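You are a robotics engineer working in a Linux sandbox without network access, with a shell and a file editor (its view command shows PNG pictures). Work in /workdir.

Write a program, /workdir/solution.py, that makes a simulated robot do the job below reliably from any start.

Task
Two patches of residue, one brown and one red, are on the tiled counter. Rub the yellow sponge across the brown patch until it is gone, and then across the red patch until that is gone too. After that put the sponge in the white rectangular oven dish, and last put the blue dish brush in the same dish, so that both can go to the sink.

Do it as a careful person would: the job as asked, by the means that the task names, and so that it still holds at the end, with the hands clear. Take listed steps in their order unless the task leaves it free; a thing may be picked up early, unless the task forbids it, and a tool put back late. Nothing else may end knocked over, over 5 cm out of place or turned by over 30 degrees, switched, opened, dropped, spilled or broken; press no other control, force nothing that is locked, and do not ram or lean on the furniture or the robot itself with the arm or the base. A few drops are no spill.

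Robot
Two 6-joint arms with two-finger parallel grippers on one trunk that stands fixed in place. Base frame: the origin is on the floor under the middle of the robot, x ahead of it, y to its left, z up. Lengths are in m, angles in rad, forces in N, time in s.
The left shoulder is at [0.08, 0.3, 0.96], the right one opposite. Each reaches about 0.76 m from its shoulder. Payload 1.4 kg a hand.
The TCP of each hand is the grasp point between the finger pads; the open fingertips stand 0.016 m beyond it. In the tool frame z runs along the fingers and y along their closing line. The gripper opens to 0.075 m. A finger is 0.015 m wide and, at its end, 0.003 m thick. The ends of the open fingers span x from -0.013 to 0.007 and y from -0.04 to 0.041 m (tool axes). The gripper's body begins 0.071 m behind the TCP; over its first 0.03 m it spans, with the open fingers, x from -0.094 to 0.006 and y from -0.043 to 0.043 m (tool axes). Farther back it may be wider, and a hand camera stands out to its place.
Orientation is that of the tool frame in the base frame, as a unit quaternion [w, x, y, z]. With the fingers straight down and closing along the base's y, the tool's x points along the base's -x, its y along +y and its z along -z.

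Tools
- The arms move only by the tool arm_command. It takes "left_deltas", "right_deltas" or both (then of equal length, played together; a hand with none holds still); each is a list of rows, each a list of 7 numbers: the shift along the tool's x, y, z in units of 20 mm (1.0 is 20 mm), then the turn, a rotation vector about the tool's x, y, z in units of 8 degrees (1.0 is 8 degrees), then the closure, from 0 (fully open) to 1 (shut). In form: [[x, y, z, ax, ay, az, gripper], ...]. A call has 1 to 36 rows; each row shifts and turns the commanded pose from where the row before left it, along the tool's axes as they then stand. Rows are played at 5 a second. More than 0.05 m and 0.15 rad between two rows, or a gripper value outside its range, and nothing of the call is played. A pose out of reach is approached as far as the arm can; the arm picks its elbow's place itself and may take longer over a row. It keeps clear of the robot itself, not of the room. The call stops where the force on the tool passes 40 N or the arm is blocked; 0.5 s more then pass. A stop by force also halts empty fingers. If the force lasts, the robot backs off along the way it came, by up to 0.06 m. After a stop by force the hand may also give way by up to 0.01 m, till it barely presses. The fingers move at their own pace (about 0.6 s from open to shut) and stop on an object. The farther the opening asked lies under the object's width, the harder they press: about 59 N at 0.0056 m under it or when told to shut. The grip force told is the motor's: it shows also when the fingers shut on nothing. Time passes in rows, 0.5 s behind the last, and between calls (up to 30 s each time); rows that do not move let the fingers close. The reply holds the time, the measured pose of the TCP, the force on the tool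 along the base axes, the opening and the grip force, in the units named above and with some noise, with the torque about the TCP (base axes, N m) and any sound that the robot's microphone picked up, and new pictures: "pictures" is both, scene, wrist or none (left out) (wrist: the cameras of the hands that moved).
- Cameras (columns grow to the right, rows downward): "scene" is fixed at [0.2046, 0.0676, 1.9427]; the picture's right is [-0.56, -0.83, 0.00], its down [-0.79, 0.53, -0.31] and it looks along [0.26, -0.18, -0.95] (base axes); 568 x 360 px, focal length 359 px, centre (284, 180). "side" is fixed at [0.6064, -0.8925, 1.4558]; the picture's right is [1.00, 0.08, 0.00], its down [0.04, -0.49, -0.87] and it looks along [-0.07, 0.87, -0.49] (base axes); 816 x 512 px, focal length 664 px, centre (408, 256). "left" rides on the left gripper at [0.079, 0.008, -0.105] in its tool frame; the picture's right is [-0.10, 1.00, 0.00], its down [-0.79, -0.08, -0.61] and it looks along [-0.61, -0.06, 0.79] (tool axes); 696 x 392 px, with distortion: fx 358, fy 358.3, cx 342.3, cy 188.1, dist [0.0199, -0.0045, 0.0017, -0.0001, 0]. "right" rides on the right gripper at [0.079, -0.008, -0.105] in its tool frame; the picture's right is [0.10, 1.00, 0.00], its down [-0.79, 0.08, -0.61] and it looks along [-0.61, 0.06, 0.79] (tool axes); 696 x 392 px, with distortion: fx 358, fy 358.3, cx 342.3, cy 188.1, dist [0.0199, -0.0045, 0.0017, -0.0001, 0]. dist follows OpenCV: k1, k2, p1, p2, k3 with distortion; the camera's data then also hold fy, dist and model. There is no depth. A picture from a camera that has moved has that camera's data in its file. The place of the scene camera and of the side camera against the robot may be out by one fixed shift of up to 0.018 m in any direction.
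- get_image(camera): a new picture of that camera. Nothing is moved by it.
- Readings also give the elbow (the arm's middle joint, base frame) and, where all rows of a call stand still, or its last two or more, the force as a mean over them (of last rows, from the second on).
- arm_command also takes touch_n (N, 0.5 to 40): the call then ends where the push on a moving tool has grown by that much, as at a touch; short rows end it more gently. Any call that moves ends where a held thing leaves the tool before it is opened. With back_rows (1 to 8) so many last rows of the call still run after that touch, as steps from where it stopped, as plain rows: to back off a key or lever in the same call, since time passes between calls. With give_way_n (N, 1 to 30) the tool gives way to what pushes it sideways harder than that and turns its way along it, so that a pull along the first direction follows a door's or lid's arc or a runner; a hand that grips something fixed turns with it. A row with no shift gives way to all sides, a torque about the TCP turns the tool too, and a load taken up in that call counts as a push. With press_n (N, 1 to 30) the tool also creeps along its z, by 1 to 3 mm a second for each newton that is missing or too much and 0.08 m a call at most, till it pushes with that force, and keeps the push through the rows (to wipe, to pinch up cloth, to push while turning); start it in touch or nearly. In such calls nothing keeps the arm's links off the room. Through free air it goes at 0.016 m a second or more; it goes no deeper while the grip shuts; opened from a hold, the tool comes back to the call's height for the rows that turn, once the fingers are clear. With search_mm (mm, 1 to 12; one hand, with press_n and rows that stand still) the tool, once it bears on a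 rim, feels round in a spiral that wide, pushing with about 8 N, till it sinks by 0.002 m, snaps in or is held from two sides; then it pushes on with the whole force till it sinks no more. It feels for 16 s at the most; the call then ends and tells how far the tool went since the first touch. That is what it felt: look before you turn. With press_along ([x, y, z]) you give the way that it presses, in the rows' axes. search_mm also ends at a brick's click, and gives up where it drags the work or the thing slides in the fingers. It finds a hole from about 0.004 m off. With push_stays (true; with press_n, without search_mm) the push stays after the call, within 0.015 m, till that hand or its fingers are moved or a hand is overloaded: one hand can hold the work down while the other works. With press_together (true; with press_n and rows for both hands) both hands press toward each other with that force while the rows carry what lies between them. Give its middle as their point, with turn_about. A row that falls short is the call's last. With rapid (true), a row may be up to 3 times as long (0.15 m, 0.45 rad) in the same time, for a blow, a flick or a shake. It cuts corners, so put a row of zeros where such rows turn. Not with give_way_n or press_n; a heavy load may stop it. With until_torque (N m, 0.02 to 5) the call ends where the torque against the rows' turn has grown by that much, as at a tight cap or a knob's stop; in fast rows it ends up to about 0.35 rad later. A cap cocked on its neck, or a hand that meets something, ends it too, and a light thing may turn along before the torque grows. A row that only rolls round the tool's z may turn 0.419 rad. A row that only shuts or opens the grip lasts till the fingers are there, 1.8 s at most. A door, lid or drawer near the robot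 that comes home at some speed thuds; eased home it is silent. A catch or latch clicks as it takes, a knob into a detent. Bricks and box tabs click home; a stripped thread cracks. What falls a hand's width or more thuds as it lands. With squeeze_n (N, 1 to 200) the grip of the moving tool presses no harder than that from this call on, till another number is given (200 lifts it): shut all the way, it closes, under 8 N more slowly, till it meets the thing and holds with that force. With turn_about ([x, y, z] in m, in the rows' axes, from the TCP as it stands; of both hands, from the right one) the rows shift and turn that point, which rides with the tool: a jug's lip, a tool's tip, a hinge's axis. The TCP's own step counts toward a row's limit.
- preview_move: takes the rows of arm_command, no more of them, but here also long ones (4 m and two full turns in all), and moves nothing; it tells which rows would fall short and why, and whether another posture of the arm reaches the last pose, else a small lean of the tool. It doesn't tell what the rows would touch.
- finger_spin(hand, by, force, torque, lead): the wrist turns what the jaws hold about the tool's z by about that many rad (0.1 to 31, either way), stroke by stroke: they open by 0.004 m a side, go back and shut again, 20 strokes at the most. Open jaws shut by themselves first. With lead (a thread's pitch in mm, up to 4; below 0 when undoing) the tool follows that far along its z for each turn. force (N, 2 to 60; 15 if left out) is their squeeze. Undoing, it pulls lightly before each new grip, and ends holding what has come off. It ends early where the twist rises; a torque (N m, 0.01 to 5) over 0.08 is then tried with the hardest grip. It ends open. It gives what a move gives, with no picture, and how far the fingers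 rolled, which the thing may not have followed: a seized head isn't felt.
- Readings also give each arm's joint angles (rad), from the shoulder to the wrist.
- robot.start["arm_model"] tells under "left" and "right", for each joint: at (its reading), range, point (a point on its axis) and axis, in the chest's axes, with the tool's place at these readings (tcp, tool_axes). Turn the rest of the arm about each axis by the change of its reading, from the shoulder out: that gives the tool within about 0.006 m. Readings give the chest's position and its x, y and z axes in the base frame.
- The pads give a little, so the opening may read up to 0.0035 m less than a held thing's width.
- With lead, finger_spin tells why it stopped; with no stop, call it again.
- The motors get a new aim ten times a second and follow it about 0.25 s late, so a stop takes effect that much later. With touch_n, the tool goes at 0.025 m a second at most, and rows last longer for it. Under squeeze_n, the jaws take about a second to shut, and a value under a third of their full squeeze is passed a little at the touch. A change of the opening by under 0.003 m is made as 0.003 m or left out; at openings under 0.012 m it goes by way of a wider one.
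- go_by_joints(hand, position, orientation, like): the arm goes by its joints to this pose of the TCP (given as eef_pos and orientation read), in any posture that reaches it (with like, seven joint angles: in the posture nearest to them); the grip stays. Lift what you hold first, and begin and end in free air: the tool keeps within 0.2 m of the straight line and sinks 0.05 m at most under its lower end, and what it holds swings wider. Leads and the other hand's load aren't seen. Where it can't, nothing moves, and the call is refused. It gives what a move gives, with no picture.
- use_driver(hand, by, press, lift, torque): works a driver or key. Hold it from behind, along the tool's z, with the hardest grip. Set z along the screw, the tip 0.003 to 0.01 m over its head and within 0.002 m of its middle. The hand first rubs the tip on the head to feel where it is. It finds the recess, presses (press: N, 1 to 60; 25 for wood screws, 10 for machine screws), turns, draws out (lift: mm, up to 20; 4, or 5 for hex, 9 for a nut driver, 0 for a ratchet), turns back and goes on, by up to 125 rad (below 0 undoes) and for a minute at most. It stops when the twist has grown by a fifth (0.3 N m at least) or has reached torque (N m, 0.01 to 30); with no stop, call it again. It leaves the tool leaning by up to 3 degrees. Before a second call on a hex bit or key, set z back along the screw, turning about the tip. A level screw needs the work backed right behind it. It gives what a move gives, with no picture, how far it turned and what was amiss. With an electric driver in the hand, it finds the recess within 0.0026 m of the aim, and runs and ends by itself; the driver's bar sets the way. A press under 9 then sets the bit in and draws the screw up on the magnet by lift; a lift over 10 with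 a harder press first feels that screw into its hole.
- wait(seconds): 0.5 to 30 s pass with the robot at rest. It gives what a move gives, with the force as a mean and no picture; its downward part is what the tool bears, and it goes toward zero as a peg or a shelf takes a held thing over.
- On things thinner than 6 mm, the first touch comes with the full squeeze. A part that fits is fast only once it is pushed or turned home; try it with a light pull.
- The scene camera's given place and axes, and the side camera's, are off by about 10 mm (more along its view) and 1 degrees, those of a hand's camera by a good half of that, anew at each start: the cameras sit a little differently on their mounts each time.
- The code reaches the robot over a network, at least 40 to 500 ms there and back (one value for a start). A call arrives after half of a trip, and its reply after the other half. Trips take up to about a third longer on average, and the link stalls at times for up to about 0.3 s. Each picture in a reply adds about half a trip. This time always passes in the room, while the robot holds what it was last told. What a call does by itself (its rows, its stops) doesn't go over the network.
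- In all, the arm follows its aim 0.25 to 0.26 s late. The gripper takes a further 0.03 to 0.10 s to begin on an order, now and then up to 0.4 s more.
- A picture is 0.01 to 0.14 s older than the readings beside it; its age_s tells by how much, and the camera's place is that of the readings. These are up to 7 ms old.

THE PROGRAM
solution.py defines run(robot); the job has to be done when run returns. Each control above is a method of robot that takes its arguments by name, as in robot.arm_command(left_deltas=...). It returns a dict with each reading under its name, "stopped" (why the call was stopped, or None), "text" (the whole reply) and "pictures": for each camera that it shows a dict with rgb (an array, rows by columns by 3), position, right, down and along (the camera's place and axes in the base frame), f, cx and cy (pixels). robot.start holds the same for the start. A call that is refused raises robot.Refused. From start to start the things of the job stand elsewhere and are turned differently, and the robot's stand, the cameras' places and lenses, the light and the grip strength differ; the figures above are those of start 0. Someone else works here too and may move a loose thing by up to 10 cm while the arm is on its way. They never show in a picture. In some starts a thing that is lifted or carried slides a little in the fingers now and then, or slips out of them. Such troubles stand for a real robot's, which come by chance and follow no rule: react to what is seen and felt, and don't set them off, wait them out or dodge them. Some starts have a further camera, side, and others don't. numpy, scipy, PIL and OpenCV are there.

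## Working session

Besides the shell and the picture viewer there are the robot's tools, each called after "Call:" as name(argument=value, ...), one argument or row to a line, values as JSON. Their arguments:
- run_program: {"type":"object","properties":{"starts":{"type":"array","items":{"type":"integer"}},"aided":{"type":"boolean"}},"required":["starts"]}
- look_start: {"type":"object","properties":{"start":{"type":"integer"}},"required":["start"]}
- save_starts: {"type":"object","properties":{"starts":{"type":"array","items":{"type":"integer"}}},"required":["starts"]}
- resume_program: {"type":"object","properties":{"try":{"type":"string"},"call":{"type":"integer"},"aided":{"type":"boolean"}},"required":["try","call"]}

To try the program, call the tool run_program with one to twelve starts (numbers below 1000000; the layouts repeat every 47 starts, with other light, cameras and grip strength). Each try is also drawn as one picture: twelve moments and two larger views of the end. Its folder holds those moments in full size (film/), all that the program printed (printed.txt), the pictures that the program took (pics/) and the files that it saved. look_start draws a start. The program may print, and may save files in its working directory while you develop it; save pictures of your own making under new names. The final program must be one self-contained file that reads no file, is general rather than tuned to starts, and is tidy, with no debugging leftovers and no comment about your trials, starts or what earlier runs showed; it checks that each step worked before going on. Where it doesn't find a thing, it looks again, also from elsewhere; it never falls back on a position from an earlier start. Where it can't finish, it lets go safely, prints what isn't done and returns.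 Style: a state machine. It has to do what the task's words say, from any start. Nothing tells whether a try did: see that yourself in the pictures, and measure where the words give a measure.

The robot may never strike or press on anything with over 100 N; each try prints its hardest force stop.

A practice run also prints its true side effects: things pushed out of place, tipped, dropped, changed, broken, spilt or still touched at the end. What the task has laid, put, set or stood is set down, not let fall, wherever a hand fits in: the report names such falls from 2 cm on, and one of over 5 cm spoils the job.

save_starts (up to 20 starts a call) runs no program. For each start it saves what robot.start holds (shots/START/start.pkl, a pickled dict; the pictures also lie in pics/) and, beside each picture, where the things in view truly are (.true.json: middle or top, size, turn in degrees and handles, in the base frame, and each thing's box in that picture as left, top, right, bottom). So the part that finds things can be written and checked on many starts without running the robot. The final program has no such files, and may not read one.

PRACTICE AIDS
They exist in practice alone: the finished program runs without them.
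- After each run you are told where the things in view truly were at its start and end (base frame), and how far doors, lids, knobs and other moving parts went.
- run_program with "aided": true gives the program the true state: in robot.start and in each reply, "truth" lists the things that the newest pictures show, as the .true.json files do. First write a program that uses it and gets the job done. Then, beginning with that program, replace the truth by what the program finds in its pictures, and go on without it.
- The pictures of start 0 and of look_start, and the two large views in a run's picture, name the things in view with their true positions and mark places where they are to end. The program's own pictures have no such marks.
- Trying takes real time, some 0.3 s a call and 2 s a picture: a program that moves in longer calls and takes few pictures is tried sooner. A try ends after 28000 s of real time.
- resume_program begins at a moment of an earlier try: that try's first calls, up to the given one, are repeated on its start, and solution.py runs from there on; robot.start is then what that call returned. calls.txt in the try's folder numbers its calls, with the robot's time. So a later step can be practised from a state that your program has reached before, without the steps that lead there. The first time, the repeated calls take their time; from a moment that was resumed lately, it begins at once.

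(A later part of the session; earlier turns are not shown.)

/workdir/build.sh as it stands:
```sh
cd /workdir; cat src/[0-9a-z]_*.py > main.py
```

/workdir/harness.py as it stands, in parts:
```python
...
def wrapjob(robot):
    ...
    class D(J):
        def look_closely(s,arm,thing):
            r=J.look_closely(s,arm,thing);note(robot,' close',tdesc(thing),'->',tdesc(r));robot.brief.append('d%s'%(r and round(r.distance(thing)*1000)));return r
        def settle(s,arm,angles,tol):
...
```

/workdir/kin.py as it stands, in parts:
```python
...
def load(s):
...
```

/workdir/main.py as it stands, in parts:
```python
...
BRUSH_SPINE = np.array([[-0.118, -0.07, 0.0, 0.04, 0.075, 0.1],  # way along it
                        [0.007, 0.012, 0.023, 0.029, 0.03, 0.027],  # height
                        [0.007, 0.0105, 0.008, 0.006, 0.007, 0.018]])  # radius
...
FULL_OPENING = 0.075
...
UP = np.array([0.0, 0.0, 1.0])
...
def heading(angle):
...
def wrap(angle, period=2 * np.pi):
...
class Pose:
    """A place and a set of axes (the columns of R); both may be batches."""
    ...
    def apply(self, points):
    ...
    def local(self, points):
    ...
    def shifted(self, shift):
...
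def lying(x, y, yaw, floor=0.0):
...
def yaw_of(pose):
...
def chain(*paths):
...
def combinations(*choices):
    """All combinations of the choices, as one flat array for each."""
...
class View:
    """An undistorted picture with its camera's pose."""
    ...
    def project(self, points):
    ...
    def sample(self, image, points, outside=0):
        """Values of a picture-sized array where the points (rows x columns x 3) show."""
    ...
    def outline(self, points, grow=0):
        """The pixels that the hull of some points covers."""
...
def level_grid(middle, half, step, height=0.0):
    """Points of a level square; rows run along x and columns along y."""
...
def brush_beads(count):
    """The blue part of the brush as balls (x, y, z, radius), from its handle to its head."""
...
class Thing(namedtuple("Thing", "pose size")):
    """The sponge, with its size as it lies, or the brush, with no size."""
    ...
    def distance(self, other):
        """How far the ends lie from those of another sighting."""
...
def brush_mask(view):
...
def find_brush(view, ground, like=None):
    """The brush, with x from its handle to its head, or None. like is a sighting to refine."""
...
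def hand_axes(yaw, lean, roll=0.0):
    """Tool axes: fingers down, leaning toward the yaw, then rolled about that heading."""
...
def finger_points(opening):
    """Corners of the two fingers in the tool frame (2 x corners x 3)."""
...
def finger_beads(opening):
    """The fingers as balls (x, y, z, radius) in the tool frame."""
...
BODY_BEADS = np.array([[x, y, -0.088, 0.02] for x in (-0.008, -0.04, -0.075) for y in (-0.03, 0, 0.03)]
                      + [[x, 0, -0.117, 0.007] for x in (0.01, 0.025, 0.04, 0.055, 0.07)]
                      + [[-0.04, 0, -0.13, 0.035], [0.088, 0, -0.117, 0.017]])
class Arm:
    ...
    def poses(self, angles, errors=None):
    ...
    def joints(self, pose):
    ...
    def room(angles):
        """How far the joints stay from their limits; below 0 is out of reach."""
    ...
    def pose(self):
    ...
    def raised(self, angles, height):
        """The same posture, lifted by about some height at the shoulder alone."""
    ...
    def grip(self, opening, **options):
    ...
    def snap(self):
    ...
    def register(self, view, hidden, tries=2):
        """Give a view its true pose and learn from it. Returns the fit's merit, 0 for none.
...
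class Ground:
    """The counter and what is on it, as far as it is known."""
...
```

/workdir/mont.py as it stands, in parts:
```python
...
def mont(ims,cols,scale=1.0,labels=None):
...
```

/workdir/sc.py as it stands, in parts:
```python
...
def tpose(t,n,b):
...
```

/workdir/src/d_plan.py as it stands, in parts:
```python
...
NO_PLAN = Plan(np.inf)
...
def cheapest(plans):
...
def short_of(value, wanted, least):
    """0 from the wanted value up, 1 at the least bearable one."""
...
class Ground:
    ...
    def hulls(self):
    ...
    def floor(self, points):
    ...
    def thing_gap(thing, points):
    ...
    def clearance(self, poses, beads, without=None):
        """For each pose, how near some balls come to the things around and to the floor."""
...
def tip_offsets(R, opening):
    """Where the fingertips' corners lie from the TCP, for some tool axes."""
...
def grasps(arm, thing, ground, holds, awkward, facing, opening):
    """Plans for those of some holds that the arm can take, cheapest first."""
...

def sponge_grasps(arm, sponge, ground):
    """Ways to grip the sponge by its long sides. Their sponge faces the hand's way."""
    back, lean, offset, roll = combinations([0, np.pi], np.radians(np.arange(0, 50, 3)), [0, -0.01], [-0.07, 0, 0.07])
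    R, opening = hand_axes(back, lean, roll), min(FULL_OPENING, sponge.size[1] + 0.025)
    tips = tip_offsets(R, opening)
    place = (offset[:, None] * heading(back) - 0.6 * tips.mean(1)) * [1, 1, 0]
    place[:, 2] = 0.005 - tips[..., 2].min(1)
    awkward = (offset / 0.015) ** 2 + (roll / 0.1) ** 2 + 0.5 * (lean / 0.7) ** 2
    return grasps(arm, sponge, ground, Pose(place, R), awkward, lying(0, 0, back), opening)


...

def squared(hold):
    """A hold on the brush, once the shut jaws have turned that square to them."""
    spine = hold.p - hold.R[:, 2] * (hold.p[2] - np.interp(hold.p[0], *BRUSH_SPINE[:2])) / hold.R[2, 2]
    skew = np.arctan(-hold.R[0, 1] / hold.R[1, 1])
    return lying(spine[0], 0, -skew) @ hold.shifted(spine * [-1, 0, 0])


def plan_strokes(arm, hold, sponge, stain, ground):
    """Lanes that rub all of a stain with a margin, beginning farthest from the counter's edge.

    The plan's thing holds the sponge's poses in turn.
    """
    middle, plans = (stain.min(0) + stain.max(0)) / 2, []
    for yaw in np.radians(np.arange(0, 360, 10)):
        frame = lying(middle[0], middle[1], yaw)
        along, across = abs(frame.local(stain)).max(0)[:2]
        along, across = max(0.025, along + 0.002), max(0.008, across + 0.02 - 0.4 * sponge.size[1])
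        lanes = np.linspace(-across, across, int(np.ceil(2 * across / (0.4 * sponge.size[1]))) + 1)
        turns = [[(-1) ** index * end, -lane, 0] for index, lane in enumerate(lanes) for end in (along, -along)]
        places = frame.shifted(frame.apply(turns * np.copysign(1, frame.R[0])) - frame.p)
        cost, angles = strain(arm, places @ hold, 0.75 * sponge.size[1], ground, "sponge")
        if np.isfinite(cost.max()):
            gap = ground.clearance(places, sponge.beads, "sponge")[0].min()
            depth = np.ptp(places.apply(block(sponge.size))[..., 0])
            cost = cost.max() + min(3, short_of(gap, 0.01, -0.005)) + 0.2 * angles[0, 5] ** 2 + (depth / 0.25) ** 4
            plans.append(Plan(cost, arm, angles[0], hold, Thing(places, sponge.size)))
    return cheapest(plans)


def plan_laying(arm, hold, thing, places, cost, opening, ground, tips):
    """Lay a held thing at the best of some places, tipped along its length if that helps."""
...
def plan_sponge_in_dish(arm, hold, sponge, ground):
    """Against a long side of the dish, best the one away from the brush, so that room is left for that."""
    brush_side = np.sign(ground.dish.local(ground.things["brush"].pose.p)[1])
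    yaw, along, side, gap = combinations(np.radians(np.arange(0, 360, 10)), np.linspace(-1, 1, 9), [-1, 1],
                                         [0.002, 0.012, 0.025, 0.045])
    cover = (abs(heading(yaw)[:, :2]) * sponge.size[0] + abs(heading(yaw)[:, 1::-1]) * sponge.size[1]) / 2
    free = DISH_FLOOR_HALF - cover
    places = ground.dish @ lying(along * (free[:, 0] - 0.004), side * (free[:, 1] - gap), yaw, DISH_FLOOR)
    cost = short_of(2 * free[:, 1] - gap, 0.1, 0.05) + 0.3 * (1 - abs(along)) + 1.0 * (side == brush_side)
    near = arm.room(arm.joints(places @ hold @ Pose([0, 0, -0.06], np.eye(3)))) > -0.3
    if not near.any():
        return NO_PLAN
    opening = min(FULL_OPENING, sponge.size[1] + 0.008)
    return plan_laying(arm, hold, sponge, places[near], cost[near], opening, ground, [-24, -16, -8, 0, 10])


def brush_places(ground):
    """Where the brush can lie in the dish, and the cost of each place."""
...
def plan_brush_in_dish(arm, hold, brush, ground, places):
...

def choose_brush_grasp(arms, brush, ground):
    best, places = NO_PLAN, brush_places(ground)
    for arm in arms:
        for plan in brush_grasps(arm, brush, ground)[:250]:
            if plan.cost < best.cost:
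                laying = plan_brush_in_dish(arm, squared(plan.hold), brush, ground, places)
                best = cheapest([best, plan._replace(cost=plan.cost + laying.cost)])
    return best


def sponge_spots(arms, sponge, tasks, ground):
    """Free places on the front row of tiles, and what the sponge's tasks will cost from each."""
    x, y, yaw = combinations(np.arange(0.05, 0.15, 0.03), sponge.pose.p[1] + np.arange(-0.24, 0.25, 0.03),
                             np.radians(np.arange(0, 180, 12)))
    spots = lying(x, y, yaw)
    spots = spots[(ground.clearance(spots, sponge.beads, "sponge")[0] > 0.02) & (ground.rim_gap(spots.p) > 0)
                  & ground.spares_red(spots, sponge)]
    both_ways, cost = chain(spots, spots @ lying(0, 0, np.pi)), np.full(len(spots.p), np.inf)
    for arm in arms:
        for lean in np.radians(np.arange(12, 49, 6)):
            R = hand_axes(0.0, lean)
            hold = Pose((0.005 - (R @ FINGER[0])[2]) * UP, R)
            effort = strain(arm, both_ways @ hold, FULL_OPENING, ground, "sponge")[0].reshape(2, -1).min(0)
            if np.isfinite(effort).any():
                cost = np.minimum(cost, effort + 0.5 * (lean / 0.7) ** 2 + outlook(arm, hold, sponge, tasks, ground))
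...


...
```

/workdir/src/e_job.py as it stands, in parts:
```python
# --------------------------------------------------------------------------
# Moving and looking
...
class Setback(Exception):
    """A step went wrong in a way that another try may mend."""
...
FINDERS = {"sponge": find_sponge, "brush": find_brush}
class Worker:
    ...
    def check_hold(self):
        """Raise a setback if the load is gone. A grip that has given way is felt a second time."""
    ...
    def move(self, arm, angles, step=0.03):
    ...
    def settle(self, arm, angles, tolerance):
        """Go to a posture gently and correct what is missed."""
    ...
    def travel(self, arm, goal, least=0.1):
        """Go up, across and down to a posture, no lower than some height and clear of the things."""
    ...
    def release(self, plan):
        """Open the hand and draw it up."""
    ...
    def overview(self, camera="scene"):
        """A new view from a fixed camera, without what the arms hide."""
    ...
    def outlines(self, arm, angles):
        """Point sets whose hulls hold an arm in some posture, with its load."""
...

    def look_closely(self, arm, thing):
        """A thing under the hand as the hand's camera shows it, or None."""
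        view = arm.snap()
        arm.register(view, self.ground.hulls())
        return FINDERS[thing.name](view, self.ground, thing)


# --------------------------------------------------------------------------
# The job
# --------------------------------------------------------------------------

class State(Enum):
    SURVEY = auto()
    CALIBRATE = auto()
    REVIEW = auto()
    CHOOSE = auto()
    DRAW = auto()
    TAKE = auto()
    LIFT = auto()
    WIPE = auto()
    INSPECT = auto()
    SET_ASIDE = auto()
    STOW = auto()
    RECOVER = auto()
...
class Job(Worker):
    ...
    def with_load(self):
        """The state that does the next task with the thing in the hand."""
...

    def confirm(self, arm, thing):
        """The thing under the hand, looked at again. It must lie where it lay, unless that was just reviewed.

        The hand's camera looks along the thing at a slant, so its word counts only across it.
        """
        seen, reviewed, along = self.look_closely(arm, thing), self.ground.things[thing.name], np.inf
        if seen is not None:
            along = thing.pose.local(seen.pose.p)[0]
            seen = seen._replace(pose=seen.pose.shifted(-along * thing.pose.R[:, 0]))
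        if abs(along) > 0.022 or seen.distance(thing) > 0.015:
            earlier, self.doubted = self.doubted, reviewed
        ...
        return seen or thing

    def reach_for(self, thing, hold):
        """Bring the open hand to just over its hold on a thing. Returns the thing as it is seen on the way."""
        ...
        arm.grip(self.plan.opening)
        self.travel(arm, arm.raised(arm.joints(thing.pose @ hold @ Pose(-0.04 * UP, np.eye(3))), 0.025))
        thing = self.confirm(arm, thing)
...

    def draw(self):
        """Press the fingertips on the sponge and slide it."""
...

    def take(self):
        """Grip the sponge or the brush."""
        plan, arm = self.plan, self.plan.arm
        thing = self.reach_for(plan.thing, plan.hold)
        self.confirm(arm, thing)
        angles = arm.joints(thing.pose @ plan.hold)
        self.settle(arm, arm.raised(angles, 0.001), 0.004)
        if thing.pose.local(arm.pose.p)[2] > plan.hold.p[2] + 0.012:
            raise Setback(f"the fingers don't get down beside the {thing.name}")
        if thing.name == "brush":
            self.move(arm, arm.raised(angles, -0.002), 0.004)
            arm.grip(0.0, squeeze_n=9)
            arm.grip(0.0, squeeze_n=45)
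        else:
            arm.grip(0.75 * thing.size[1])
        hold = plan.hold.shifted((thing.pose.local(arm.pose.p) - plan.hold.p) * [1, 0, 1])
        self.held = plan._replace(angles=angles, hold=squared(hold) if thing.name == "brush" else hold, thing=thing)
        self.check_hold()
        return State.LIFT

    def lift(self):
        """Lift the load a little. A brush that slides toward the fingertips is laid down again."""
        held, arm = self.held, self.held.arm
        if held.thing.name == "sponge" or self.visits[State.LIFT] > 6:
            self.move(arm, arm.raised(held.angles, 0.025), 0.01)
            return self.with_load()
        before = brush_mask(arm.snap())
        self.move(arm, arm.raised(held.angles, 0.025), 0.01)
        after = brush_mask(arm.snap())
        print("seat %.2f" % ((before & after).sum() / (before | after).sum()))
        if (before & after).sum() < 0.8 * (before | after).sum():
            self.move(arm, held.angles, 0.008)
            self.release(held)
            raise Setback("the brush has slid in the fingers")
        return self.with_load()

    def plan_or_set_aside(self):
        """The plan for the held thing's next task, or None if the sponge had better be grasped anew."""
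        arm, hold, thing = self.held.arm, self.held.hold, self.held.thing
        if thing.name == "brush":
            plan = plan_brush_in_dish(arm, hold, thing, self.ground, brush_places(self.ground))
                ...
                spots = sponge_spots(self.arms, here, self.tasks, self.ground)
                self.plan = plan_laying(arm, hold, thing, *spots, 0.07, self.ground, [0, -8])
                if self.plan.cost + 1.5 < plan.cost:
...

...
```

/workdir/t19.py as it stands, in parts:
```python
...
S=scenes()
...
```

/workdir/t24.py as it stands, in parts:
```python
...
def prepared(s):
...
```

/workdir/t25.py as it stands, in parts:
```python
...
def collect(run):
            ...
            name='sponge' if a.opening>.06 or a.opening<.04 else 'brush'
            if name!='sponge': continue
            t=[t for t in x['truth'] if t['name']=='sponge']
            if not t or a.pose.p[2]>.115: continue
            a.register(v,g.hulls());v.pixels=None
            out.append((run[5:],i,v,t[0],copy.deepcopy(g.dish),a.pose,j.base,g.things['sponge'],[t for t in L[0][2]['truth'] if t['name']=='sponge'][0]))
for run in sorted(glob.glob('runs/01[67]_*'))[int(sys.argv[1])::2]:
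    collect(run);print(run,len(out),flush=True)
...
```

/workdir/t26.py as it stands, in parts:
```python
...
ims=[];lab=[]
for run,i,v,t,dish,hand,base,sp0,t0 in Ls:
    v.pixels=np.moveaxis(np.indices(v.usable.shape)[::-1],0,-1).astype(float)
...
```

```bash
cd /workdir; sed -n '/REVIEW/,$p' runs/018_start118/notes.txt | grep -v "real\|CHOOSE\|RECOVER" | sed -n '/brush.\]$/,$p' | sed -e "s/dish.*'brush': /brush /" | cut -c1-110 | head -70; python tb.py 018_start118 b right 60 160 | awk '{k=$0; sub(/.*\(array/,"",k); sub(/array.*\]\),/,"",k); if(k!=p) print; p=k}' | cut -c1-150
```

```text
 24  47.6  brush '[ 118. -347.    0.] -110'} ['brown', 'red', 'sponge', 'brush']
 24  47.6 [l 3.7 l36 r0 o-6]
 24  47.6 TAKE
 27  58.0  close [154. 154.   0.] -12 -> [152. 152.   0.] -12
 30  61.9  settle [ 1.3 -0.   0.7]
 31  61.9  close [153. 152.   0.] -12 -> [152. 153.   0.] -11
 32  63.9  settle [0.2 0.4 0. ]
 33  65.4  grip 0.0462 7.0
 33  65.4 LIFT
 34  66.7 WIPE
 38  82.3  grip 0.0462 6.8
 38  82.3 INSPECT
 41  85.9 stains 0 share 0.98
 41  85.9 WIPE
 45  98.7  grip 0.0462 7.1
 45  98.7 INSPECT
 48 101.5 stains 17 share 1.00
 48 101.5 WIPE
 52 115.8  grip 0.0462 7.1
 52 115.8 INSPECT
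 55 119.5 stains 0 share 1.00
 55 119.5 STOW
 58 128.2  settle [-0.8 -0.5  2.6]
 61 133.2 REVIEW
 63 139.3  brush '[ 118. -347.    0.] -110'} ['brush']
 63 139.3 [r 1.7 l33 r8 o24 s-0]
 63 139.3 TAKE
 66 149.0  close [ 118. -347.    0.] -110 -> None
 66 149.0 TAKE: the brush isn't where it was
 67 151.0 REVIEW
 69 156.3  brush '[ 117. -347.    0.] -110'} ['brush']
 69 156.3 [r 1.5 l33 r8 o24 s-0]
 69 156.3 TAKE
 72 165.4  close [ 117. -347.    0.] -110 -> None
 74 168.4  settle [ 0.3  0.4 -1.7]
 75 168.4  close [ 117. -347.    0.] -110 -> [ 110. -372.    0.] -108
 76 170.3  settle [0.  1.4 3.7]
 79 176.7  grip 0.015 58.9
 79 176.7 LIFT
 82 178.3 seat 0.75
 85 183.2 LIFT: the brush has slid in the fingers
 85 183.2 REVIEW
 87 188.1  brush '[ 115. -347.    0.] -110'} ['brush']
 87 188.1 [r 1.5 l33 r8 o24 s-0]
 87 188.1 TAKE
 90 197.3  close [ 115. -347.    0.] -110 -> None
 91 199.7  settle [ 0.4 -1.4 -2.3]
 92 199.7  close [ 115. -347.    0.] -110 -> None
 93 201.5  settle [ 0.5 -0.8  0.1]
 98 210.6 TAKE: the brush isn't in the hand
 99 212.3 REVIEW
101 217.6  brush '[ 209. -374.    0.] -111'} ['brush']
101 217.6 [r 6.0 l45 r16 o25 s28]
101 217.6 TAKE
104 226.0  close [ 209. -374.    0.] -111 -> [ 209. -385.    0.] -107
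107 230.1  settle [ 0.2 -0.6  1.9]
108 230.1  close [ 213. -375.    0.] -107 -> [ 209. -376.    0.] -105
111 236.0  settle [14.4 -7.1 36.6]
111 236.0 TAKE: the fingers don't get down beside the brush
112 237.7 REVIEW
114 242.4  brush '[ 223. -382.    0.] -109'} ['brush']
114 242.4 [r 7.0 l48 r16 o26 s28]
114 242.4 TAKE
117 250.6  close [ 223. -382.    0.] -109 -> [ 225. -385.    0.] -102
118 252.5  settle [2.  0.6 1.8]
119 252.5  close [ 226. -383.    0.] -102 -> [ 232. -420.    0.] -99
119 252.5 TAKE: the brush isn't where it was
120 254.3 REVIEW
122 258.8  brush '[ 228. -389.    0.] -108'} ['brush']
122 258.8 [r 8.2 l48 r16 o59 s28]
60 arm_c 131.2 [ 304. -386. 1037.] 0.0749 0.1 (array([ 550., -459.,  932.]), array([-206.,   24.,  185.]), -110.0, 0, [0.912, 0.951])
65 arm_c 149.0 [ 587. -474.  969.] 0.0479 0.0 (array([ 549., -459.,  932.]), array([  8., -52.,  16.]), -110.0, 4, [0.91, 0.953])
67 arm_c 151.0 [ 583. -473. 1012.] 0.0479 0.1 (array([ 548., -459.,  932.]), array([ 26., -71.,  46.]), -110.0, 4, [0.91, 0.953])
78 arm_c 175.4 [ 544. -487.  939.] 0.0157 12.6 (array([ 547., -458.,  932.]), array([ 26.,  -9., -12.]), -110.0, 0, [0.912, 0.951])
81 arm_c 178.3 [ 546. -488.  961.] 0.015 58.1 (array([ 549., -459.,  952.]), array([ 27., -10., -10.]), -110.0, 2, [0.93, 0.973])
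83 arm_c 179.9 [ 544. -486.  938.] 0.015 58.6 (array([ 547., -458.,  932.]), array([ 26.,  -9., -12.]), -110.0, 0, [0.912, 0.951])
89 arm_c 197.3 [ 586. -475. 1002.] 0.0479 0.0 (array([ 642., -485.,  932.]), array([55., 18., 69.]), -111.0, 3, [0.911, 0.953])
90 get_i 197.3 [ 586. -475. 1002.] 0.0479 0.0 (array([ 642., -485.,  932.]), array([55., 18., 69.]), -111.0, 3, [0.911, 0.952])
91 arm_c 199.7 [ 543. -490.  977.] 0.0479 0.1 (array([ 641., -485.,  932.]), array([73., 70., 38.]), -111.0, 0, [0.912, 0.951])
105 arm_c 228.1 [ 645. -516.  992.] 0.0483 0.0 (array([ 642., -486.,  932.]), array([ 61., -24.,  13.]), -111.0, 3, [0.91, 0.953])
106 arm_c 229.1 [ 642. -514.  991.] 0.0483 0.1 (array([ 641., -485.,  932.]), array([ 60., -22.,  14.]), -111.0, 0, [0.912, 0.951])
107 arm_c 230.1 [ 643. -516.  990.] 0.0483 0.1 (array([ 642., -486.,  932.]), array([ 61., -20.,  13.]), -111.0, 4, [0.91, 0.953])
109 arm_c 232.0 [ 652. -520.  988.] 0.0483 0.1 (array([ 650., -490.,  932.]), array([ 59., -21.,  10.]), -110.0, 4, [0.91, 0.953])
110 arm_c 233.9 [ 655. -521.  988.] 0.0483 0.1 (array([ 653., -492.,  932.]), array([ 58., -22.,  10.]), -109.0, 3, [0.91, 0.953])
111 arm_c 236.0 [ 656. -522.  988.] 0.0479 0.1 (array([ 655., -493.,  931.]), array([ 59., -22.,  10.]), -109.0, 3, [0.91, 0.953])
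112 arm_c 237.7 [ 653. -521. 1022.] 0.0483 0.0 (array([ 654., -493.,  932.]), array([ 81., -40.,  26.]), -109.0, 0, [0.912, 0.951])
118 arm_c 252.5 [ 660. -524.  990.] 0.0483 0.0 (array([ 660., -499.,  932.]), array([ 59., -19.,  14.]), -108.0, 4, [0.91, 0.953])
120 arm_c 254.3 [ 657. -522. 1019.] 0.0483 0.1 (array([ 659., -499.,  932.]), array([ 78., -32.,  30.]), -108.0, 4, [0.91, 0.953])
132 arm_c 283.9 [ 670. -566.  981.] 0.0483 0.5 (array([ 663., -501.,  932.]), array([ 78.,  -8., -22.]), -106.0, 4, [0.91, 0.953])
133 arm_c 284.9 [ 664. -564.  950.] 0.0483 0.7 (array([ 664., -502.,  932.]), array([ 56.,  11., -31.]), -105.0, 4, [0.91, 0.953])
134 arm_c 286.2 [ 667. -566.  953.] 0.0486 1.0 (array([ 667., -504.,  932.]), array([ 58.,  10., -29.]), -103.0, 4, [0.91, 0.953])
136 arm_c 287.6 [ 674. -568.  962.] 0.0486 1.3 (array([ 668., -505.,  932.]), array([ 63.,   0., -31.]), -102.0, 4, [0.91, 0.953])
137 arm_c 289.5 [ 682. -573.  967.] 0.0483 0.8 (array([ 674., -510.,  932.]), array([ 66.,  -5., -30.]), -99.0, 4, [0.91, 0.953])
151 arm_c 321.5 [ 688. -523.  970.] 0.0483 0.0 (array([ 682., -513.,  932.]), array([ 35., -14.,  11.]), -98.0, 4, [0.91, 0.953])
152 arm_c 323.0 [ 685. -524.  968.] 0.0483 0.1 (array([ 682., -513.,  932.]), array([ 34., -11.,  11.]), -98.0, 2, [0.911, 0.952])
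153 arm_c 324.5 [ 690. -527.  987.] 0.0483 0.3 (array([ 686., -514.,  932.]), array([ 50., -19.,  18.]), -97.0, 6, [0.909, 0.954])
155 arm_c 326.4 [ 685. -525.  952.] 0.0483 0.1 (array([ 685., -514.,  932.]), array([22., -3.,  4.]), -97.0, 3, [0.911, 0.953])
156 arm_c 327.6 [ 686. -525.  952.] 0.0483 0.1 (array([ 685., -514.,  932.]), array([22., -3.,  3.]), -97.0, 4, [0.91, 0.953])
157 arm_c 328.6 [ 686. -525.  951.] 0.0483 0.4 (array([ 686., -514.,  932.]), array([22., -3.,  3.]), -97.0, 4, [0.91, 0.953])
159 arm_c 333.5 [ 694. -526.  950.] 0.0182 12.2 (array([ 688., -518.,  932.]), array([19., -9.,  1.]), -70.0, 10, [0.908, 0.957])
```

```bash
cd /workdir; sed -i -e "s/if name!='sponge': continue/nm='sponge' if name=='sponge' else 'dish brush'/" -e "s/t=\[t for t in x\['truth'\] if t\['name'\]=='sponge'\]/t=[t for t in x['truth'] if t['name']==nm]/" -e "s/g.things\['sponge'\],\[t for t in L\[0\]\[2\]\['truth'\] if t\['name'\]=='sponge'\]\[0\]/g.things[name],[t for t in L[0][2]['truth'] if t['name']==nm][0]/" -e "s/runs\/01\[67\]_\*/runs\/01[678]_*/" -e "s/if not t or a.pose.p\[2\]>.115/if not t or a.pose.p[2]>.115 or a.grip_force>2/" t25.py; sed -i "s/for run,i,v,t,dish,hand,base,sp0,t0 in Ls:/for run,i,v,t,dish,hand,base,sp0,t0 in [l for l in Ls if l[3]['name']=='sponge']:/" t26.py
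(python t25.py 0 > o1.txt 2>&1 &) ; timeout 560 python t25.py 1 > o2.txt 2>&1; sleep 10; tail -n1 o1.txt o2.txt
cat > t29.py <<'E'
import pickle,sys
from main import *
from sc import tpose
from mont import mont
np.set_printoptions(precision=0,suppress=True,linewidth=200)
Ls=pickle.load(open('looks0.pkl','rb'))+pickle.load(open('looks1.pkl','rb'))
Ls=[l for l in Ls if l[3]['name']!='sponge']
ims=[];lab=[]
for run,i,v,t,dish,hand,base,sp0,t0 in Ls:
    v.pixels=np.moveaxis(np.indices(v.usable.shape)[::-1],0,-1).astype(float)
    T=tpose({'b':t},'b',base);T0=tpose({'b':t0},'b',base);T=T.shifted(sp0.pose.p-T0.p)
    T=lying(*T.p[:2],yaw_of(T))
    g=Ground();g.dish=dish;like=Thing(T,None)
    s=find_brush(v,g,like)
    lean=np.degrees(np.arccos(-hand.R[2,2]))
    e=None if s is None else np.append(T.local(s.pose.p)[:2]*1000,np.degrees(wrap(yaw_of(s.pose)-yaw_of(T))))
    bad=e is None or abs(e[1])>5 or abs(e[2])>5 or abs(e[0])>15
    if bad or '-a' in sys.argv:
        print(run,i,'lean %.0f z %.0f cam %.0f'%(lean,hand.p[2]*1000,v.pose.p[2]*1000),e)
    if bad:
        im=v.rgb[...,::-1].copy()
        for th,c in((like,(0,255,0)),(s,(0,0,255))):
            if th:
                b=brush_beads(30);m=th.pose.apply(b[:,:3]);z=v.pose.local(m)[:,2]
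                for q,r,zz in zip(v.project(m),b[:,3],z):
                    if zz>.02: cv2.circle(im,tuple(int(x) for x in q),int(r*v.f/zz),c,1)
        ims.append(im);lab.append('%s %d'%(run[-8:],i))
print(len(Ls),len(ims))
if ims: cv2.imwrite('v/m.png',mont(ims[:12],3,.55,lab))
E
python t29.py
```

```text
==> o1.txt <==
runs/018_start126 94

==> o2.txt <==
runs/018_start127 72
017_start109 69 lean 36 z 63 cam 112 [-19.   2.   0.]
017_start109 78 lean 39 z 86 cam 133 [0. 8. 8.]
017_start109 80 lean 40 z 68 cam 114 [-14.   5.   6.]
018_start109 64 lean 48 z 60 cam 71 [48. -4. -0.]
018_start109 70 lean 49 z 67 cam 77 [55. -4.  1.]
018_start109 74 lean 49 z 56 cam 64 [70. -5. -2.]
018_start118 66 lean 36 z 47 cam 87 None
018_start118 72 lean 36 z 68 cam 109 None
018_start118 75 lean 34 z 55 cam 97 [31.  3.  3.]
018_start118 90 lean 37 z 77 cam 118 [18. 13.  3.]
018_start118 92 lean 35 z 55 cam 97 [-5.  6.  2.]
018_start118 104 lean 49 z 74 cam 84 [3. 2. 5.]
018_start118 108 lean 50 z 60 cam 68 [56. 11.  4.]
018_start118 117 lean 51 z 72 cam 76 [3. 5. 8.]
018_start118 119 lean 53 z 60 cam 60 [ 5.  5. 11.]
018_start118 125 lean 52 z 71 cam 74 None
018_start118 131 lean 51 z 67 cam 71 None
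018_start118 135 lean 50 z 23 cam 29 [54. 44. 15.]
018_start118 144 lean 52 z 52 cam 52 [22. 13.  8.]
018_start118 150 lean 53 z 55 cam 55 [30. 16.  9.]
018_start118 154 lean 55 z 55 cam 49 [ 0.  8. 10.]
017_start118 67 lean 29 z 49 cam 108 [1. 7. 1.]
017_start118 73 lean 30 z 24 cam 80 [ 5.  8. -4.]
017_start118 82 lean 28 z 67 cam 130 [18.  4.  3.]
017_start95 64 lean 30 z 85 cam 139 [-79. -15.  -0.]
017_start95 66 lean 32 z 68 cam 118 [-57. -16.  -2.]
018_start125 85 lean 27 z 58 cam 120 [-22.   1.  -1.]
86 27
```

View /workdir/v/m.png

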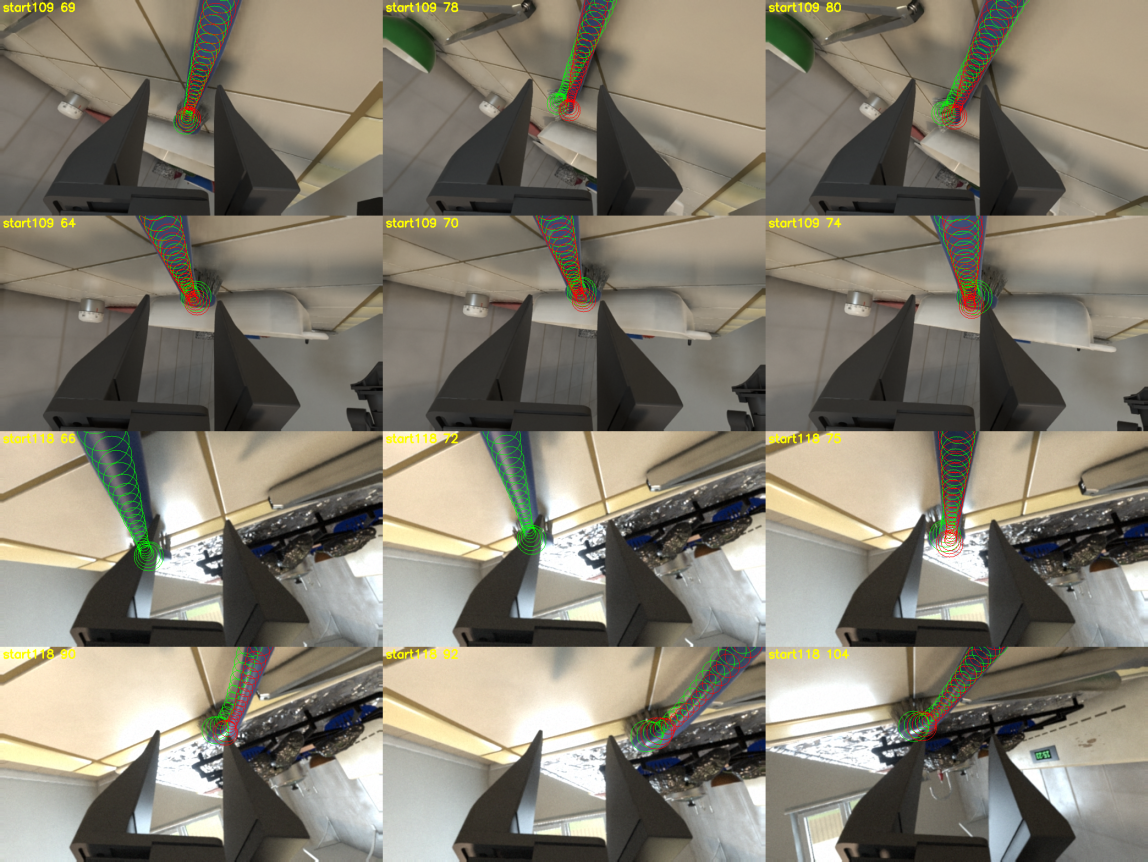

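```bash
cd /workdir; cat > t30.py <<'E'
import pickle,sys,glob
from main import *
from mont import mont
ims=[];lab=[]
np.set_printoptions(precision=0,suppress=True,linewidth=200)
for run in sys.argv[1:]:
    L=pickle.load(open(glob.glob('runs/'+run)[0]+'/log.pkl','rb'));st=L[0][2];prev=None
    for i,(n,k,x) in enumerate(L):
        if 'left_eef_pos' in x: st=x
        if n=='get_image' and k['camera'] in('left','right') and st[k['camera']+'_finger_force']>15:
            h=k['camera'];v=View(x['pictures'][h])
            w,a,b,d=st[h+'_orientation'];P=Pose(st[h+'_eef_pos'],Rotation.from_quat([a,b,d,w]).as_matrix())
            t=[t for t in x['truth'] if t['name']=='dish brush'][0]
            print(run,i,P.local(t['centre'])*1000,t['tilt'],st[h+'_opening'])
            ims.append(v.rgb[:260,170:520,::-1]);lab.append(run[-3:]+' %d'%i)
cv2.imwrite('v/m.png',mont(ims[:8],4,.8,lab))
E
python t30.py 018_start119 018_start121 018_start118
```

```text
018_start119 86 [-50.  -1.  30.] 0 0.0166
018_start119 88 [-49.  -1.  30.] 2 0.0166
018_start121 72 [-11.   0.   5.] 0 0.0176
018_start121 74 [-11.   1.   7.] 3 0.0176
018_start118 80 [ 26.  -9. -12.] 0 0.015
018_start118 82 [ 27. -10. -10.] 2 0.015
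018_start118 161 [19. -8.  1.] 10 0.0178
018_start118 163 [20. -9.  3.] 12 0.0178
```

View /workdir/v/m.png

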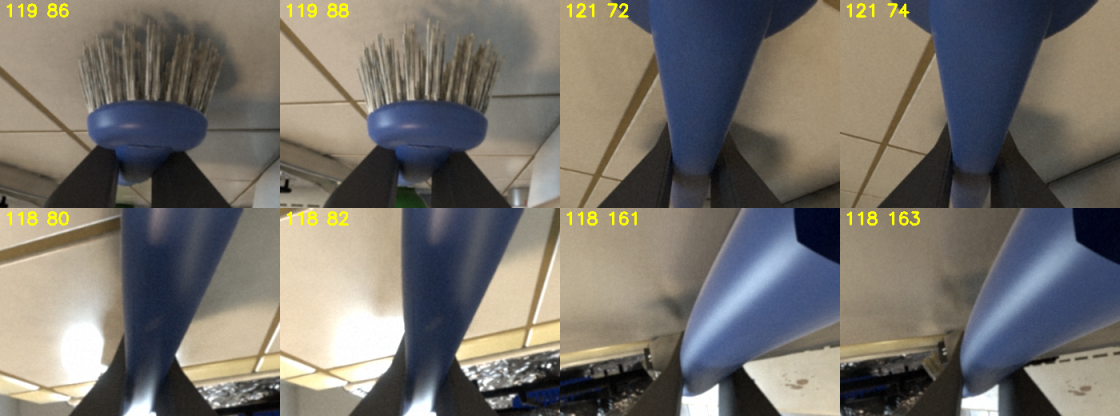

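```bash
cd /workdir; grep " dish " runs/018_start125/notes.txt | cut -c1-140; python tb.py 018_start125 s left 56 78 | cut -c1-150 | grep -v "get_i" | head -12; python - <<'E'
import pickle,cv2
from mont import mont
L=pickle.load(open('runs/018_start125/log.pkl','rb'))
ims=[x['pictures']['scene']['rgb'][...,::-1] for n,k,x in L[55:] if n=='get_image' and k['camera']=='scene']
cv2.imwrite('v/m.png',mont([i[60:260,170:400] for i in ims[:4]],4,1.3))
E
```

```text
 24  44.4  dish [144.6 -41.8   0. ] 8 {'sponge': '[161. 175.   0.] -178', 'brush': '[  94. -321.    0.] 122'} ['brown', 'red', 'sponge', 'br
 63 130.8  dish [144.6 -41.8   0. ] 8 {'sponge': '[103. 159.   0.] 165', 'brush': '[  94. -320.    0.] 122'} ['sponge', 'brush']
 80 160.3  dish [144.6 -41.8   0. ] 8 {'sponge': '[ 69. -18.   6.] 178', 'brush': '[  94. -320.    0.] 122'} ['brush']
100 192.3  dish [144.6 -41.8   0. ] 8 {'sponge': '[ 68. -18.   6.] 178', 'brush': '[150. -93.   6.] -180'} []
56 arm_c 118.7 [ 491.  -76. 1022.] 0.046 5.0 (array([ 499.,  -76., 1012.]), array([ 3.,  1., 13.]), None, None, 1.039)
58 arm_c 120.9 [492. -80. 975.] 0.046 5.5 (array([501., -78., 964.]), array([ 2.,  3., 14.]), None, None, 0.987)
59 arm_c 122.3 [494. -80. 949.] 0.046 5.6 (array([502., -79., 938.]), array([ 2.,  2., 13.]), None, None, 0.958)
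60 arm_c 124.1 [494. -81. 949.] 0.068 0.1 (array([504., -79., 934.]), array([ 3.,  2., 18.]), None, None, 0.95)
61 arm_c 125.7 [ 491.  -77. 1008.] 0.068 0.2 (array([504., -84., 976.]), array([16., -4., 31.]), None, None, 1.008)
62 arm_c 130.8 [ 289.  383. 1030.] 0.068 0.0 (array([535.,  98., 928.]), array([ -97., -353.,  135.]), None, None, 0.944)
64 arm_c 134.0 [ 289.  383. 1030.] 0.0749 0.0 (array([535.,  98., 928.]), array([ -98., -353.,  134.]), None, None, 0.944)
65 arm_c 138.2 [504. 106. 990.] 0.0749 0.0 (array([535.,  98., 928.]), array([14.,  2., 68.]), None, None, 0.944)
67 arm_c 139.8 [529.  98. 975.] 0.0749 0.0 (array([535.,  98., 928.]), array([25.,  3., 39.]), None, None, 0.944)
68 arm_c 140.6 [529.  98. 974.] 0.0749 0.0 (array([535.,  98., 928.]), array([25.,  3., 39.]), None, None, 0.944)
70 arm_c 142.2 [530.  98. 937.] 0.0749 0.0 (array([535.,  98., 928.]), array([ 2.,  2., 10.]), None, None, 0.944)
71 arm_c 143.6 [530.  97. 937.] 0.046 6.3 (array([535.,  99., 928.]), array([ 2.,  3., 10.]), None, None, 0.945)
```

View /workdir/v/m.png

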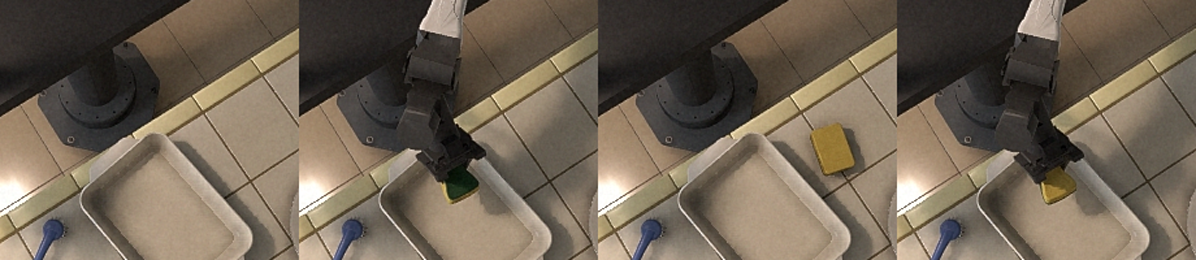

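```bash
cd /workdir; python - <<'E'
s=open('src/d_plan.py').read()
old=s[s.index("def sponge_grasps(arm"):s.index("def squared")]
new='''def wide_open(sponge):
    """An opening in which the sponge doesn't jam, even if it tilts."""
    return min(FULL_OPENING, sponge.size[1] + 0.04)


def sponge_grasps(arm, sponge, ground):
    """Ways to grip the sponge by its long sides. Their sponge faces the hand's way."""
    back, lean, offset, roll = combinations([0, np.pi], np.radians(np.arange(0, 50, 3)), [0, -0.01], [-0.07, 0, 0.07])
    R = hand_axes(back, lean, roll)
    tips = tip_offsets(R, wide_open(sponge))
    place = (offset[:, None] * heading(back) - 0.6 * tips.mean(1)) * [1, 1, 0]
    place[:, 2] = 0.005 - tips[..., 2].min(1)
    awkward = (offset / 0.015) ** 2 + (roll / 0.1) ** 2 + 0.5 * (lean / 0.7) ** 2
    return grasps(arm, sponge, ground, Pose(place, R), awkward, lying(0, 0, back), wide_open(sponge))


def brush_grasps(arm, brush, ground, skew):
    """Ways to grip the brush across its handle, with the fingertips well under it.

    A round handle springs out of a shallow pinch. Jaws that shut askew turn the brush square to them.
    """
    back, lean, offset, roll = combinations([0, np.pi], np.radians(np.arange(0, 52, 3)), np.arange(-0.085, 0.07, 0.015),
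                                            np.radians(np.arange(-16, 17, 8)))
    R, opening = hand_axes(back + skew, lean, roll), min(FULL_OPENING, 0.048 + 0.06 * abs(skew))
    spine = np.column_stack([offset, 0 * offset, np.interp(offset, *BRUSH_SPINE[:2])])
    tips = brush.pose.apply(spine[:, None] + tip_offsets(R, 0.018))
    depth = np.minimum((tips[..., 2] - ground.floor(tips)).min(1) / -R[:, 2, 2] - 0.001, 0.016)
    holds, fingers = Pose(spine + depth[:, None] * R[..., 2], R), finger_beads(opening)
    play = (ground.thing_gap(brush, (brush.pose @ holds).apply(fingers[:, :3])) - fingers[:, 3]).min(1)
    awkward = (((offset - 0.005) / 0.06) ** 2 + (roll / 0.18) ** 2 + 0.5 * (lean / 0.7) ** 2
               + short_of(depth, 0.004, -0.004) + np.where(play > 0.002, short_of(play, 0.01, 0.006), np.inf))
    if skew:
        swung = brush.pose @ lying(offset, 0, skew) @ lying(-offset, 0, 0)
        gap = np.minimum(ground.clearance(swung, brush.beads, "brush")[0],
                         ground.clearance(brush.pose @ squared(holds), BODY_BEADS)[0])
        awkward = awkward + 0.7 + (skew / 0.35) ** 2 + short_of(gap, 0.012, 0.007)
    return grasps(arm, brush, ground, holds, awkward, lying(0, 0, 0 * back), opening)


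'''
s=s.replace(old,new)
old=s[s.index("def squared"):s.index("def plan_strokes")]
s=s.replace(old,'''def squared(hold):
    """A hold on the brush, once the shut jaws have turned that square to them."""
    above = hold.p[..., 2] - np.interp(hold.p[..., 0], *BRUSH_SPINE[:2])
    along = hold.p[..., 0] - above * hold.R[..., 0, 2] / hold.R[..., 2, 2]
    skew = np.arctan(-hold.R[..., 0, 1] / hold.R[..., 1, 1])
    return lying(along, 0, -skew) @ lying(-along, 0, 0) @ hold


''')
s=s.replace('''    opening = min(FULL_OPENING, sponge.size[1] + 0.008)
    return plan_laying(arm, hold, sponge, places[near], cost[near], opening, ground, [-24, -16, -8, 0, 10])''','''    return plan_laying(arm, hold, sponge, places[near], cost[near], wide_open(sponge), ground, [-24, -16, -8, 0, 10])''')
old=s[s.index("def choose_brush_grasp"):s.index("def sponge_spots")]
s=s.replace(old,'''def choose_brush_grasp(arms, brush, ground):
    best, places = NO_PLAN, brush_places(ground)
    for skew in np.radians([0, -13, 13, -26, 26]):
        for arm in arms if best.cost > 2 or not skew else []:
            for plan in brush_grasps(arm, brush, ground, skew)[:120]:
                if plan.cost < best.cost:
                    laying = plan_brush_in_dish(arm, squared(plan.hold), brush, ground, places)
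                    best = cheapest([best, plan._replace(cost=plan.cost + laying.cost)])
    return best


''')
open('src/d_plan.py','w').write(s)

s=open('src/e_job.py').read()
s=s.replace("*spots, 0.07, self.ground","*spots, wide_open(thing), self.ground")
old=s[s.index("    def look_closely"):s.index("# ------",s.index("    def look_closely"))]
s=s.replace(old,'''    def look_closely(self, arm, thing):
        """A thing under the hand, placed better if need be; None if no camera shows it where it lay.

        The hand's camera looks along the thing at a slant, so its word counts only across it.
        """
        view, finder = arm.snap(), FINDERS[thing.name]
        arm.register(view, self.ground.hulls())
        seen = finder(view, self.ground, thing)
        if seen is not None:
            along = thing.pose.local(seen.pose.p)[0]
            seen = seen._replace(pose=seen.pose.shifted(-along * thing.pose.R[:, 0]))
            if abs(along) < 0.022 and seen.distance(thing) < 0.013:
                return seen
        seen = finder(self.overview(), self.ground, thing)
        return thing if seen is not None and seen.distance(thing) < 0.013 else None

    def brush_in_sight(self, arm):
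        """The pixels over the fingertips that the held brush fills in the hand's camera."""
        view = arm.snap()
        return (brush_mask(view) & view.outline(self.outlines(arm, arm.angles)[-1], 10))[:170]


''')
old=s[s.index("    def confirm"):s.index("    def reach_for")]
s=s.replace(old,'''    def confirm(self, arm, thing):
        """The thing under the hand, looked at again. It must show where it lay, unless that was just reviewed."""
        seen, reviewed = self.look_closely(arm, thing), self.ground.things[thing.name]
        if seen is None:
            earlier, self.doubted = self.doubted, reviewed
            if earlier is None or reviewed.distance(earlier) > 0.006:
                raise Setback(f"the {thing.name} doesn't show where it lay")
        return seen or thing

''')
old=s[s.index("        self.travel(arm, arm.raised(arm.joints(thing.pose @ hold @ Pose(-0.04"):s.index("    def draw(self)")]
s=s.replace(old,'''        there, behind = arm.joints(thing.pose @ chain(hold, hold @ Pose(-0.04 * UP, np.eye(3))))
        handy = arm.room(behind) > 0.03 and abs(behind - there).max() < 0.35
        self.travel(arm, arm.raised(behind, 0.035) if handy else arm.raised(there, 0.075))
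        thing = self.confirm(arm, thing)
        self.settle(arm, arm.raised(self.posture_for(thing, hold), 0.047), 0.003)
        return thing

    def posture_for(self, thing, hold):
        """The planned arm's posture for a hold on a thing whose place has been corrected."""
        angles = self.plan.arm.joints(thing.pose @ hold)
        return angles if self.plan.arm.room(angles) > 0 else self.plan.angles

''')
old=s[s.index("    def take(self)"):s.index("    def plan_or_set_aside")]
s=s.replace(old,'''    def take(self):
        """Grip the sponge, or the brush: that gently at first and with the fingertips down on the counter."""
        plan, arm = self.plan, self.plan.arm
        thing = self.reach_for(plan.thing, plan.hold)
        self.confirm(arm, thing)
        angles = self.posture_for(thing, plan.hold)
        tips = arm.poses(angles).apply(finger_points(plan.opening)[:, :4].reshape(-1, 3))
        above = arm.raised(angles, max(0.0, 0.002 - (tips[:, 2] - self.ground.floor(tips)).min()))
        self.settle(arm, above, 0.004)
        if arm.pose.p[2] > arm.poses(above).p[2] + 0.012:
            raise Setback(f"the fingers don't get down beside the {thing.name}")
        if thing.name == "brush":
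            arm.grip(0.03, squeeze_n=9)
            self.move(arm, arm.raised(angles, -0.002), 0.004)
            arm.grip(0.0)
            arm.grip(0.0, squeeze_n=45)
        else:
            arm.grip(0.75 * thing.size[1])
        hold = plan.hold.shifted((thing.pose.local(arm.pose.p) - plan.hold.p) * [1, 0, 1])
        self.held = plan._replace(angles=angles, hold=squared(hold) if thing.name == "brush" else hold, thing=thing)
        self.check_hold()
        return State.LIFT

    def lift(self):
        """Lift the load a little. A brush that slides toward the fingertips is laid down for a new grasp."""
        held, arm = self.held, self.held.arm
        watched = held.thing.name == "brush" and self.rounds["brush"] < 3
        before = watched and self.brush_in_sight(arm)
        self.move(arm, arm.raised(held.angles, 0.025), 0.01)
        if watched:
            after = self.brush_in_sight(arm)
            print("seat %.2f" % ((before & after).sum() / (before | after).sum()), after.sum())
            if (before & after).sum() < 0.8 * (before | after).sum():
                self.rounds["brush"] += 1
                self.move(arm, held.angles, 0.008)
                self.release(held)
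                raise Setback("the brush has slid in the fingers")
        return self.with_load()

''')
open('src/e_job.py','w').write(s)
s=open('harness.py').read()
s=s.replace("robot.brief.append('d%s'%(r and round(r.distance(thing)*1000)))","robot.brief.append('dS' if r is thing else 'd%s'%(r and round(r.distance(thing)*1000)))")
open('harness.py','w').write(s)
E
sh build.sh
(python t24.py a.pkl 1 5 7 15 21 44 > o1.txt 2>&1 &) ; timeout 570 python t24.py b.pkl 24 25 45 8 3 46 > o2.txt 2>&1; sleep 15; sort -n o1.txt o2.txt
```

```text
1 [ 216. -237.] 174 r 1.8 l30 r0 o44 s-0 3 3 9 3 5 1 3 11 inf 4 3 2
3 [  51. -317.] 132 r 1.5 l30 r0 o44 s-0 2 1 1 1 1 6 1 1 1 5 1 1
5 [ 119. -324.] 93 r 1.5 l27 r8 o3 s-0 1 18 1 5 1 1 8 1 1 4 1 1
7 [ 242. -267.] -23 r 1.1 l39 r0 o10 s-0 3 0 0 0 7 3 0 1 13 0 1 0
8 [ 196. -301.] -17 r 2.3 l39 r0 o-41 s-0 2 2 2 2 2 8 3 2 2 2 2 6
15 [ 139. -331.] 67 r 4.3 l39 r-8 o-42 s-13 6 5 55 4 7 4 11 7 4 7 8 9
21 [ 225. -287.] 178 r 6.2 l45 r8 o39 s-0 6 10 3 10 4 8 4 5 3 5 9 8
24 [ 118. -347.] -110 r 2.3 l39 r8 o25 s13 2 4 5 4 2 1 2 6 5 8 5 4
25 [ 193. -262.] 165 r 2.0 l39 r0 o41 s-0 inf 2 2 28 2 3 2 4 2 8 2 3
44 [ 123. -385.] 173 r 0.1 l6 r0 o4 s-0 0 0 1 0 0 0 0 0 0 1 0 0
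45 [ 147. -264.] 174 r 2.4 l39 r0 o41 s-0 2 2 2 2 2 2 2 2 4 6 20 5
46 [ 189. -294.] 165 r 0.2 l18 r0 o-11 s-0 0 0 0 0 0 0 0 0 0 0 0 0
```

```bash
cd /workdir; cat > t31.py <<'E'
from t24 import *
from mont import mont
R={**pickle.load(open('a.pkl','rb')),**pickle.load(open('b.pkl','rb'))}
ims=[]
for s in (1,5,7,15,21,25,45):
    bad=[(P,c) for P,c in R[s] if c>10.5]
    if not bad: continue
    g,arms=prepared(s);v=S[s][0]
    grid=level_grid([.2,-.25],.3,.002)
    im=v.sample(v.rgb,grid)[::-1,::-1,::-1].copy()
    px=lambda p:(int(round((-.25+.3-p[1])/.002)),int(round((.5-p[0])/.002)))
    for P,c in bad:
        for b in Thing(P,None).beads: cv2.circle(im,px(P.apply([b[:3]])[0]),int(b[3]/.002),(0,0,255),1)
        cv2.putText(im,'%.0f'%c,px(P.p),0,.6,(0,255,255),2)
    print(s,[(a.side,a.foot*1000) for a in arms],[(P.p*1000,np.degrees(yaw_of(P))) for P,c in bad])
    ims.append(im)
cv2.imwrite('v/m.png',mont(ims,4,1))
E
python t31.py
```

```text
1 [('left', array([-384.,  345.,    0.])), ('right', array([-386., -255.,    0.]))] [(array([ 290., -218.,    0.]), np.float64(172.58587227926324)), (array([ 292., -205.,    0.]), np.float64(-178.40042546035593))]
5 [('left', array([-401.,  414.,    0.])), ('right', array([-389., -186.,    0.]))] [(array([ 202., -324.,    0.]), np.float64(86.50697553552016))]
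7 [('left', array([-330.,  325.,    0.])), ('right', array([-338., -275.,    0.]))] [(array([ 278., -214.,    0.]), np.float64(-14.206594099226262))]
15 [('left', array([-378.,  413.,    0.])), ('right', array([-381., -187.,    0.]))] [(array([ 227., -345.,    0.]), np.float64(75.02005331881652)), (array([ 201., -371.,    0.]), np.float64(77.85041256212007))]
25 [('left', array([-427.,  300.,    0.])), ('right', array([-432., -300.,    0.]))] [(array([ 282., -268.,    0.]), np.float64(156.35963267192494)), (array([ 251., -234.,    0.]), np.float64(162.82390199598288))]
45 [('left', array([-434.,  318.,    0.])), ('right', array([-442., -282.,    0.]))] [(array([  94., -198.,    0.]), np.float64(167.38261809391153))]
```

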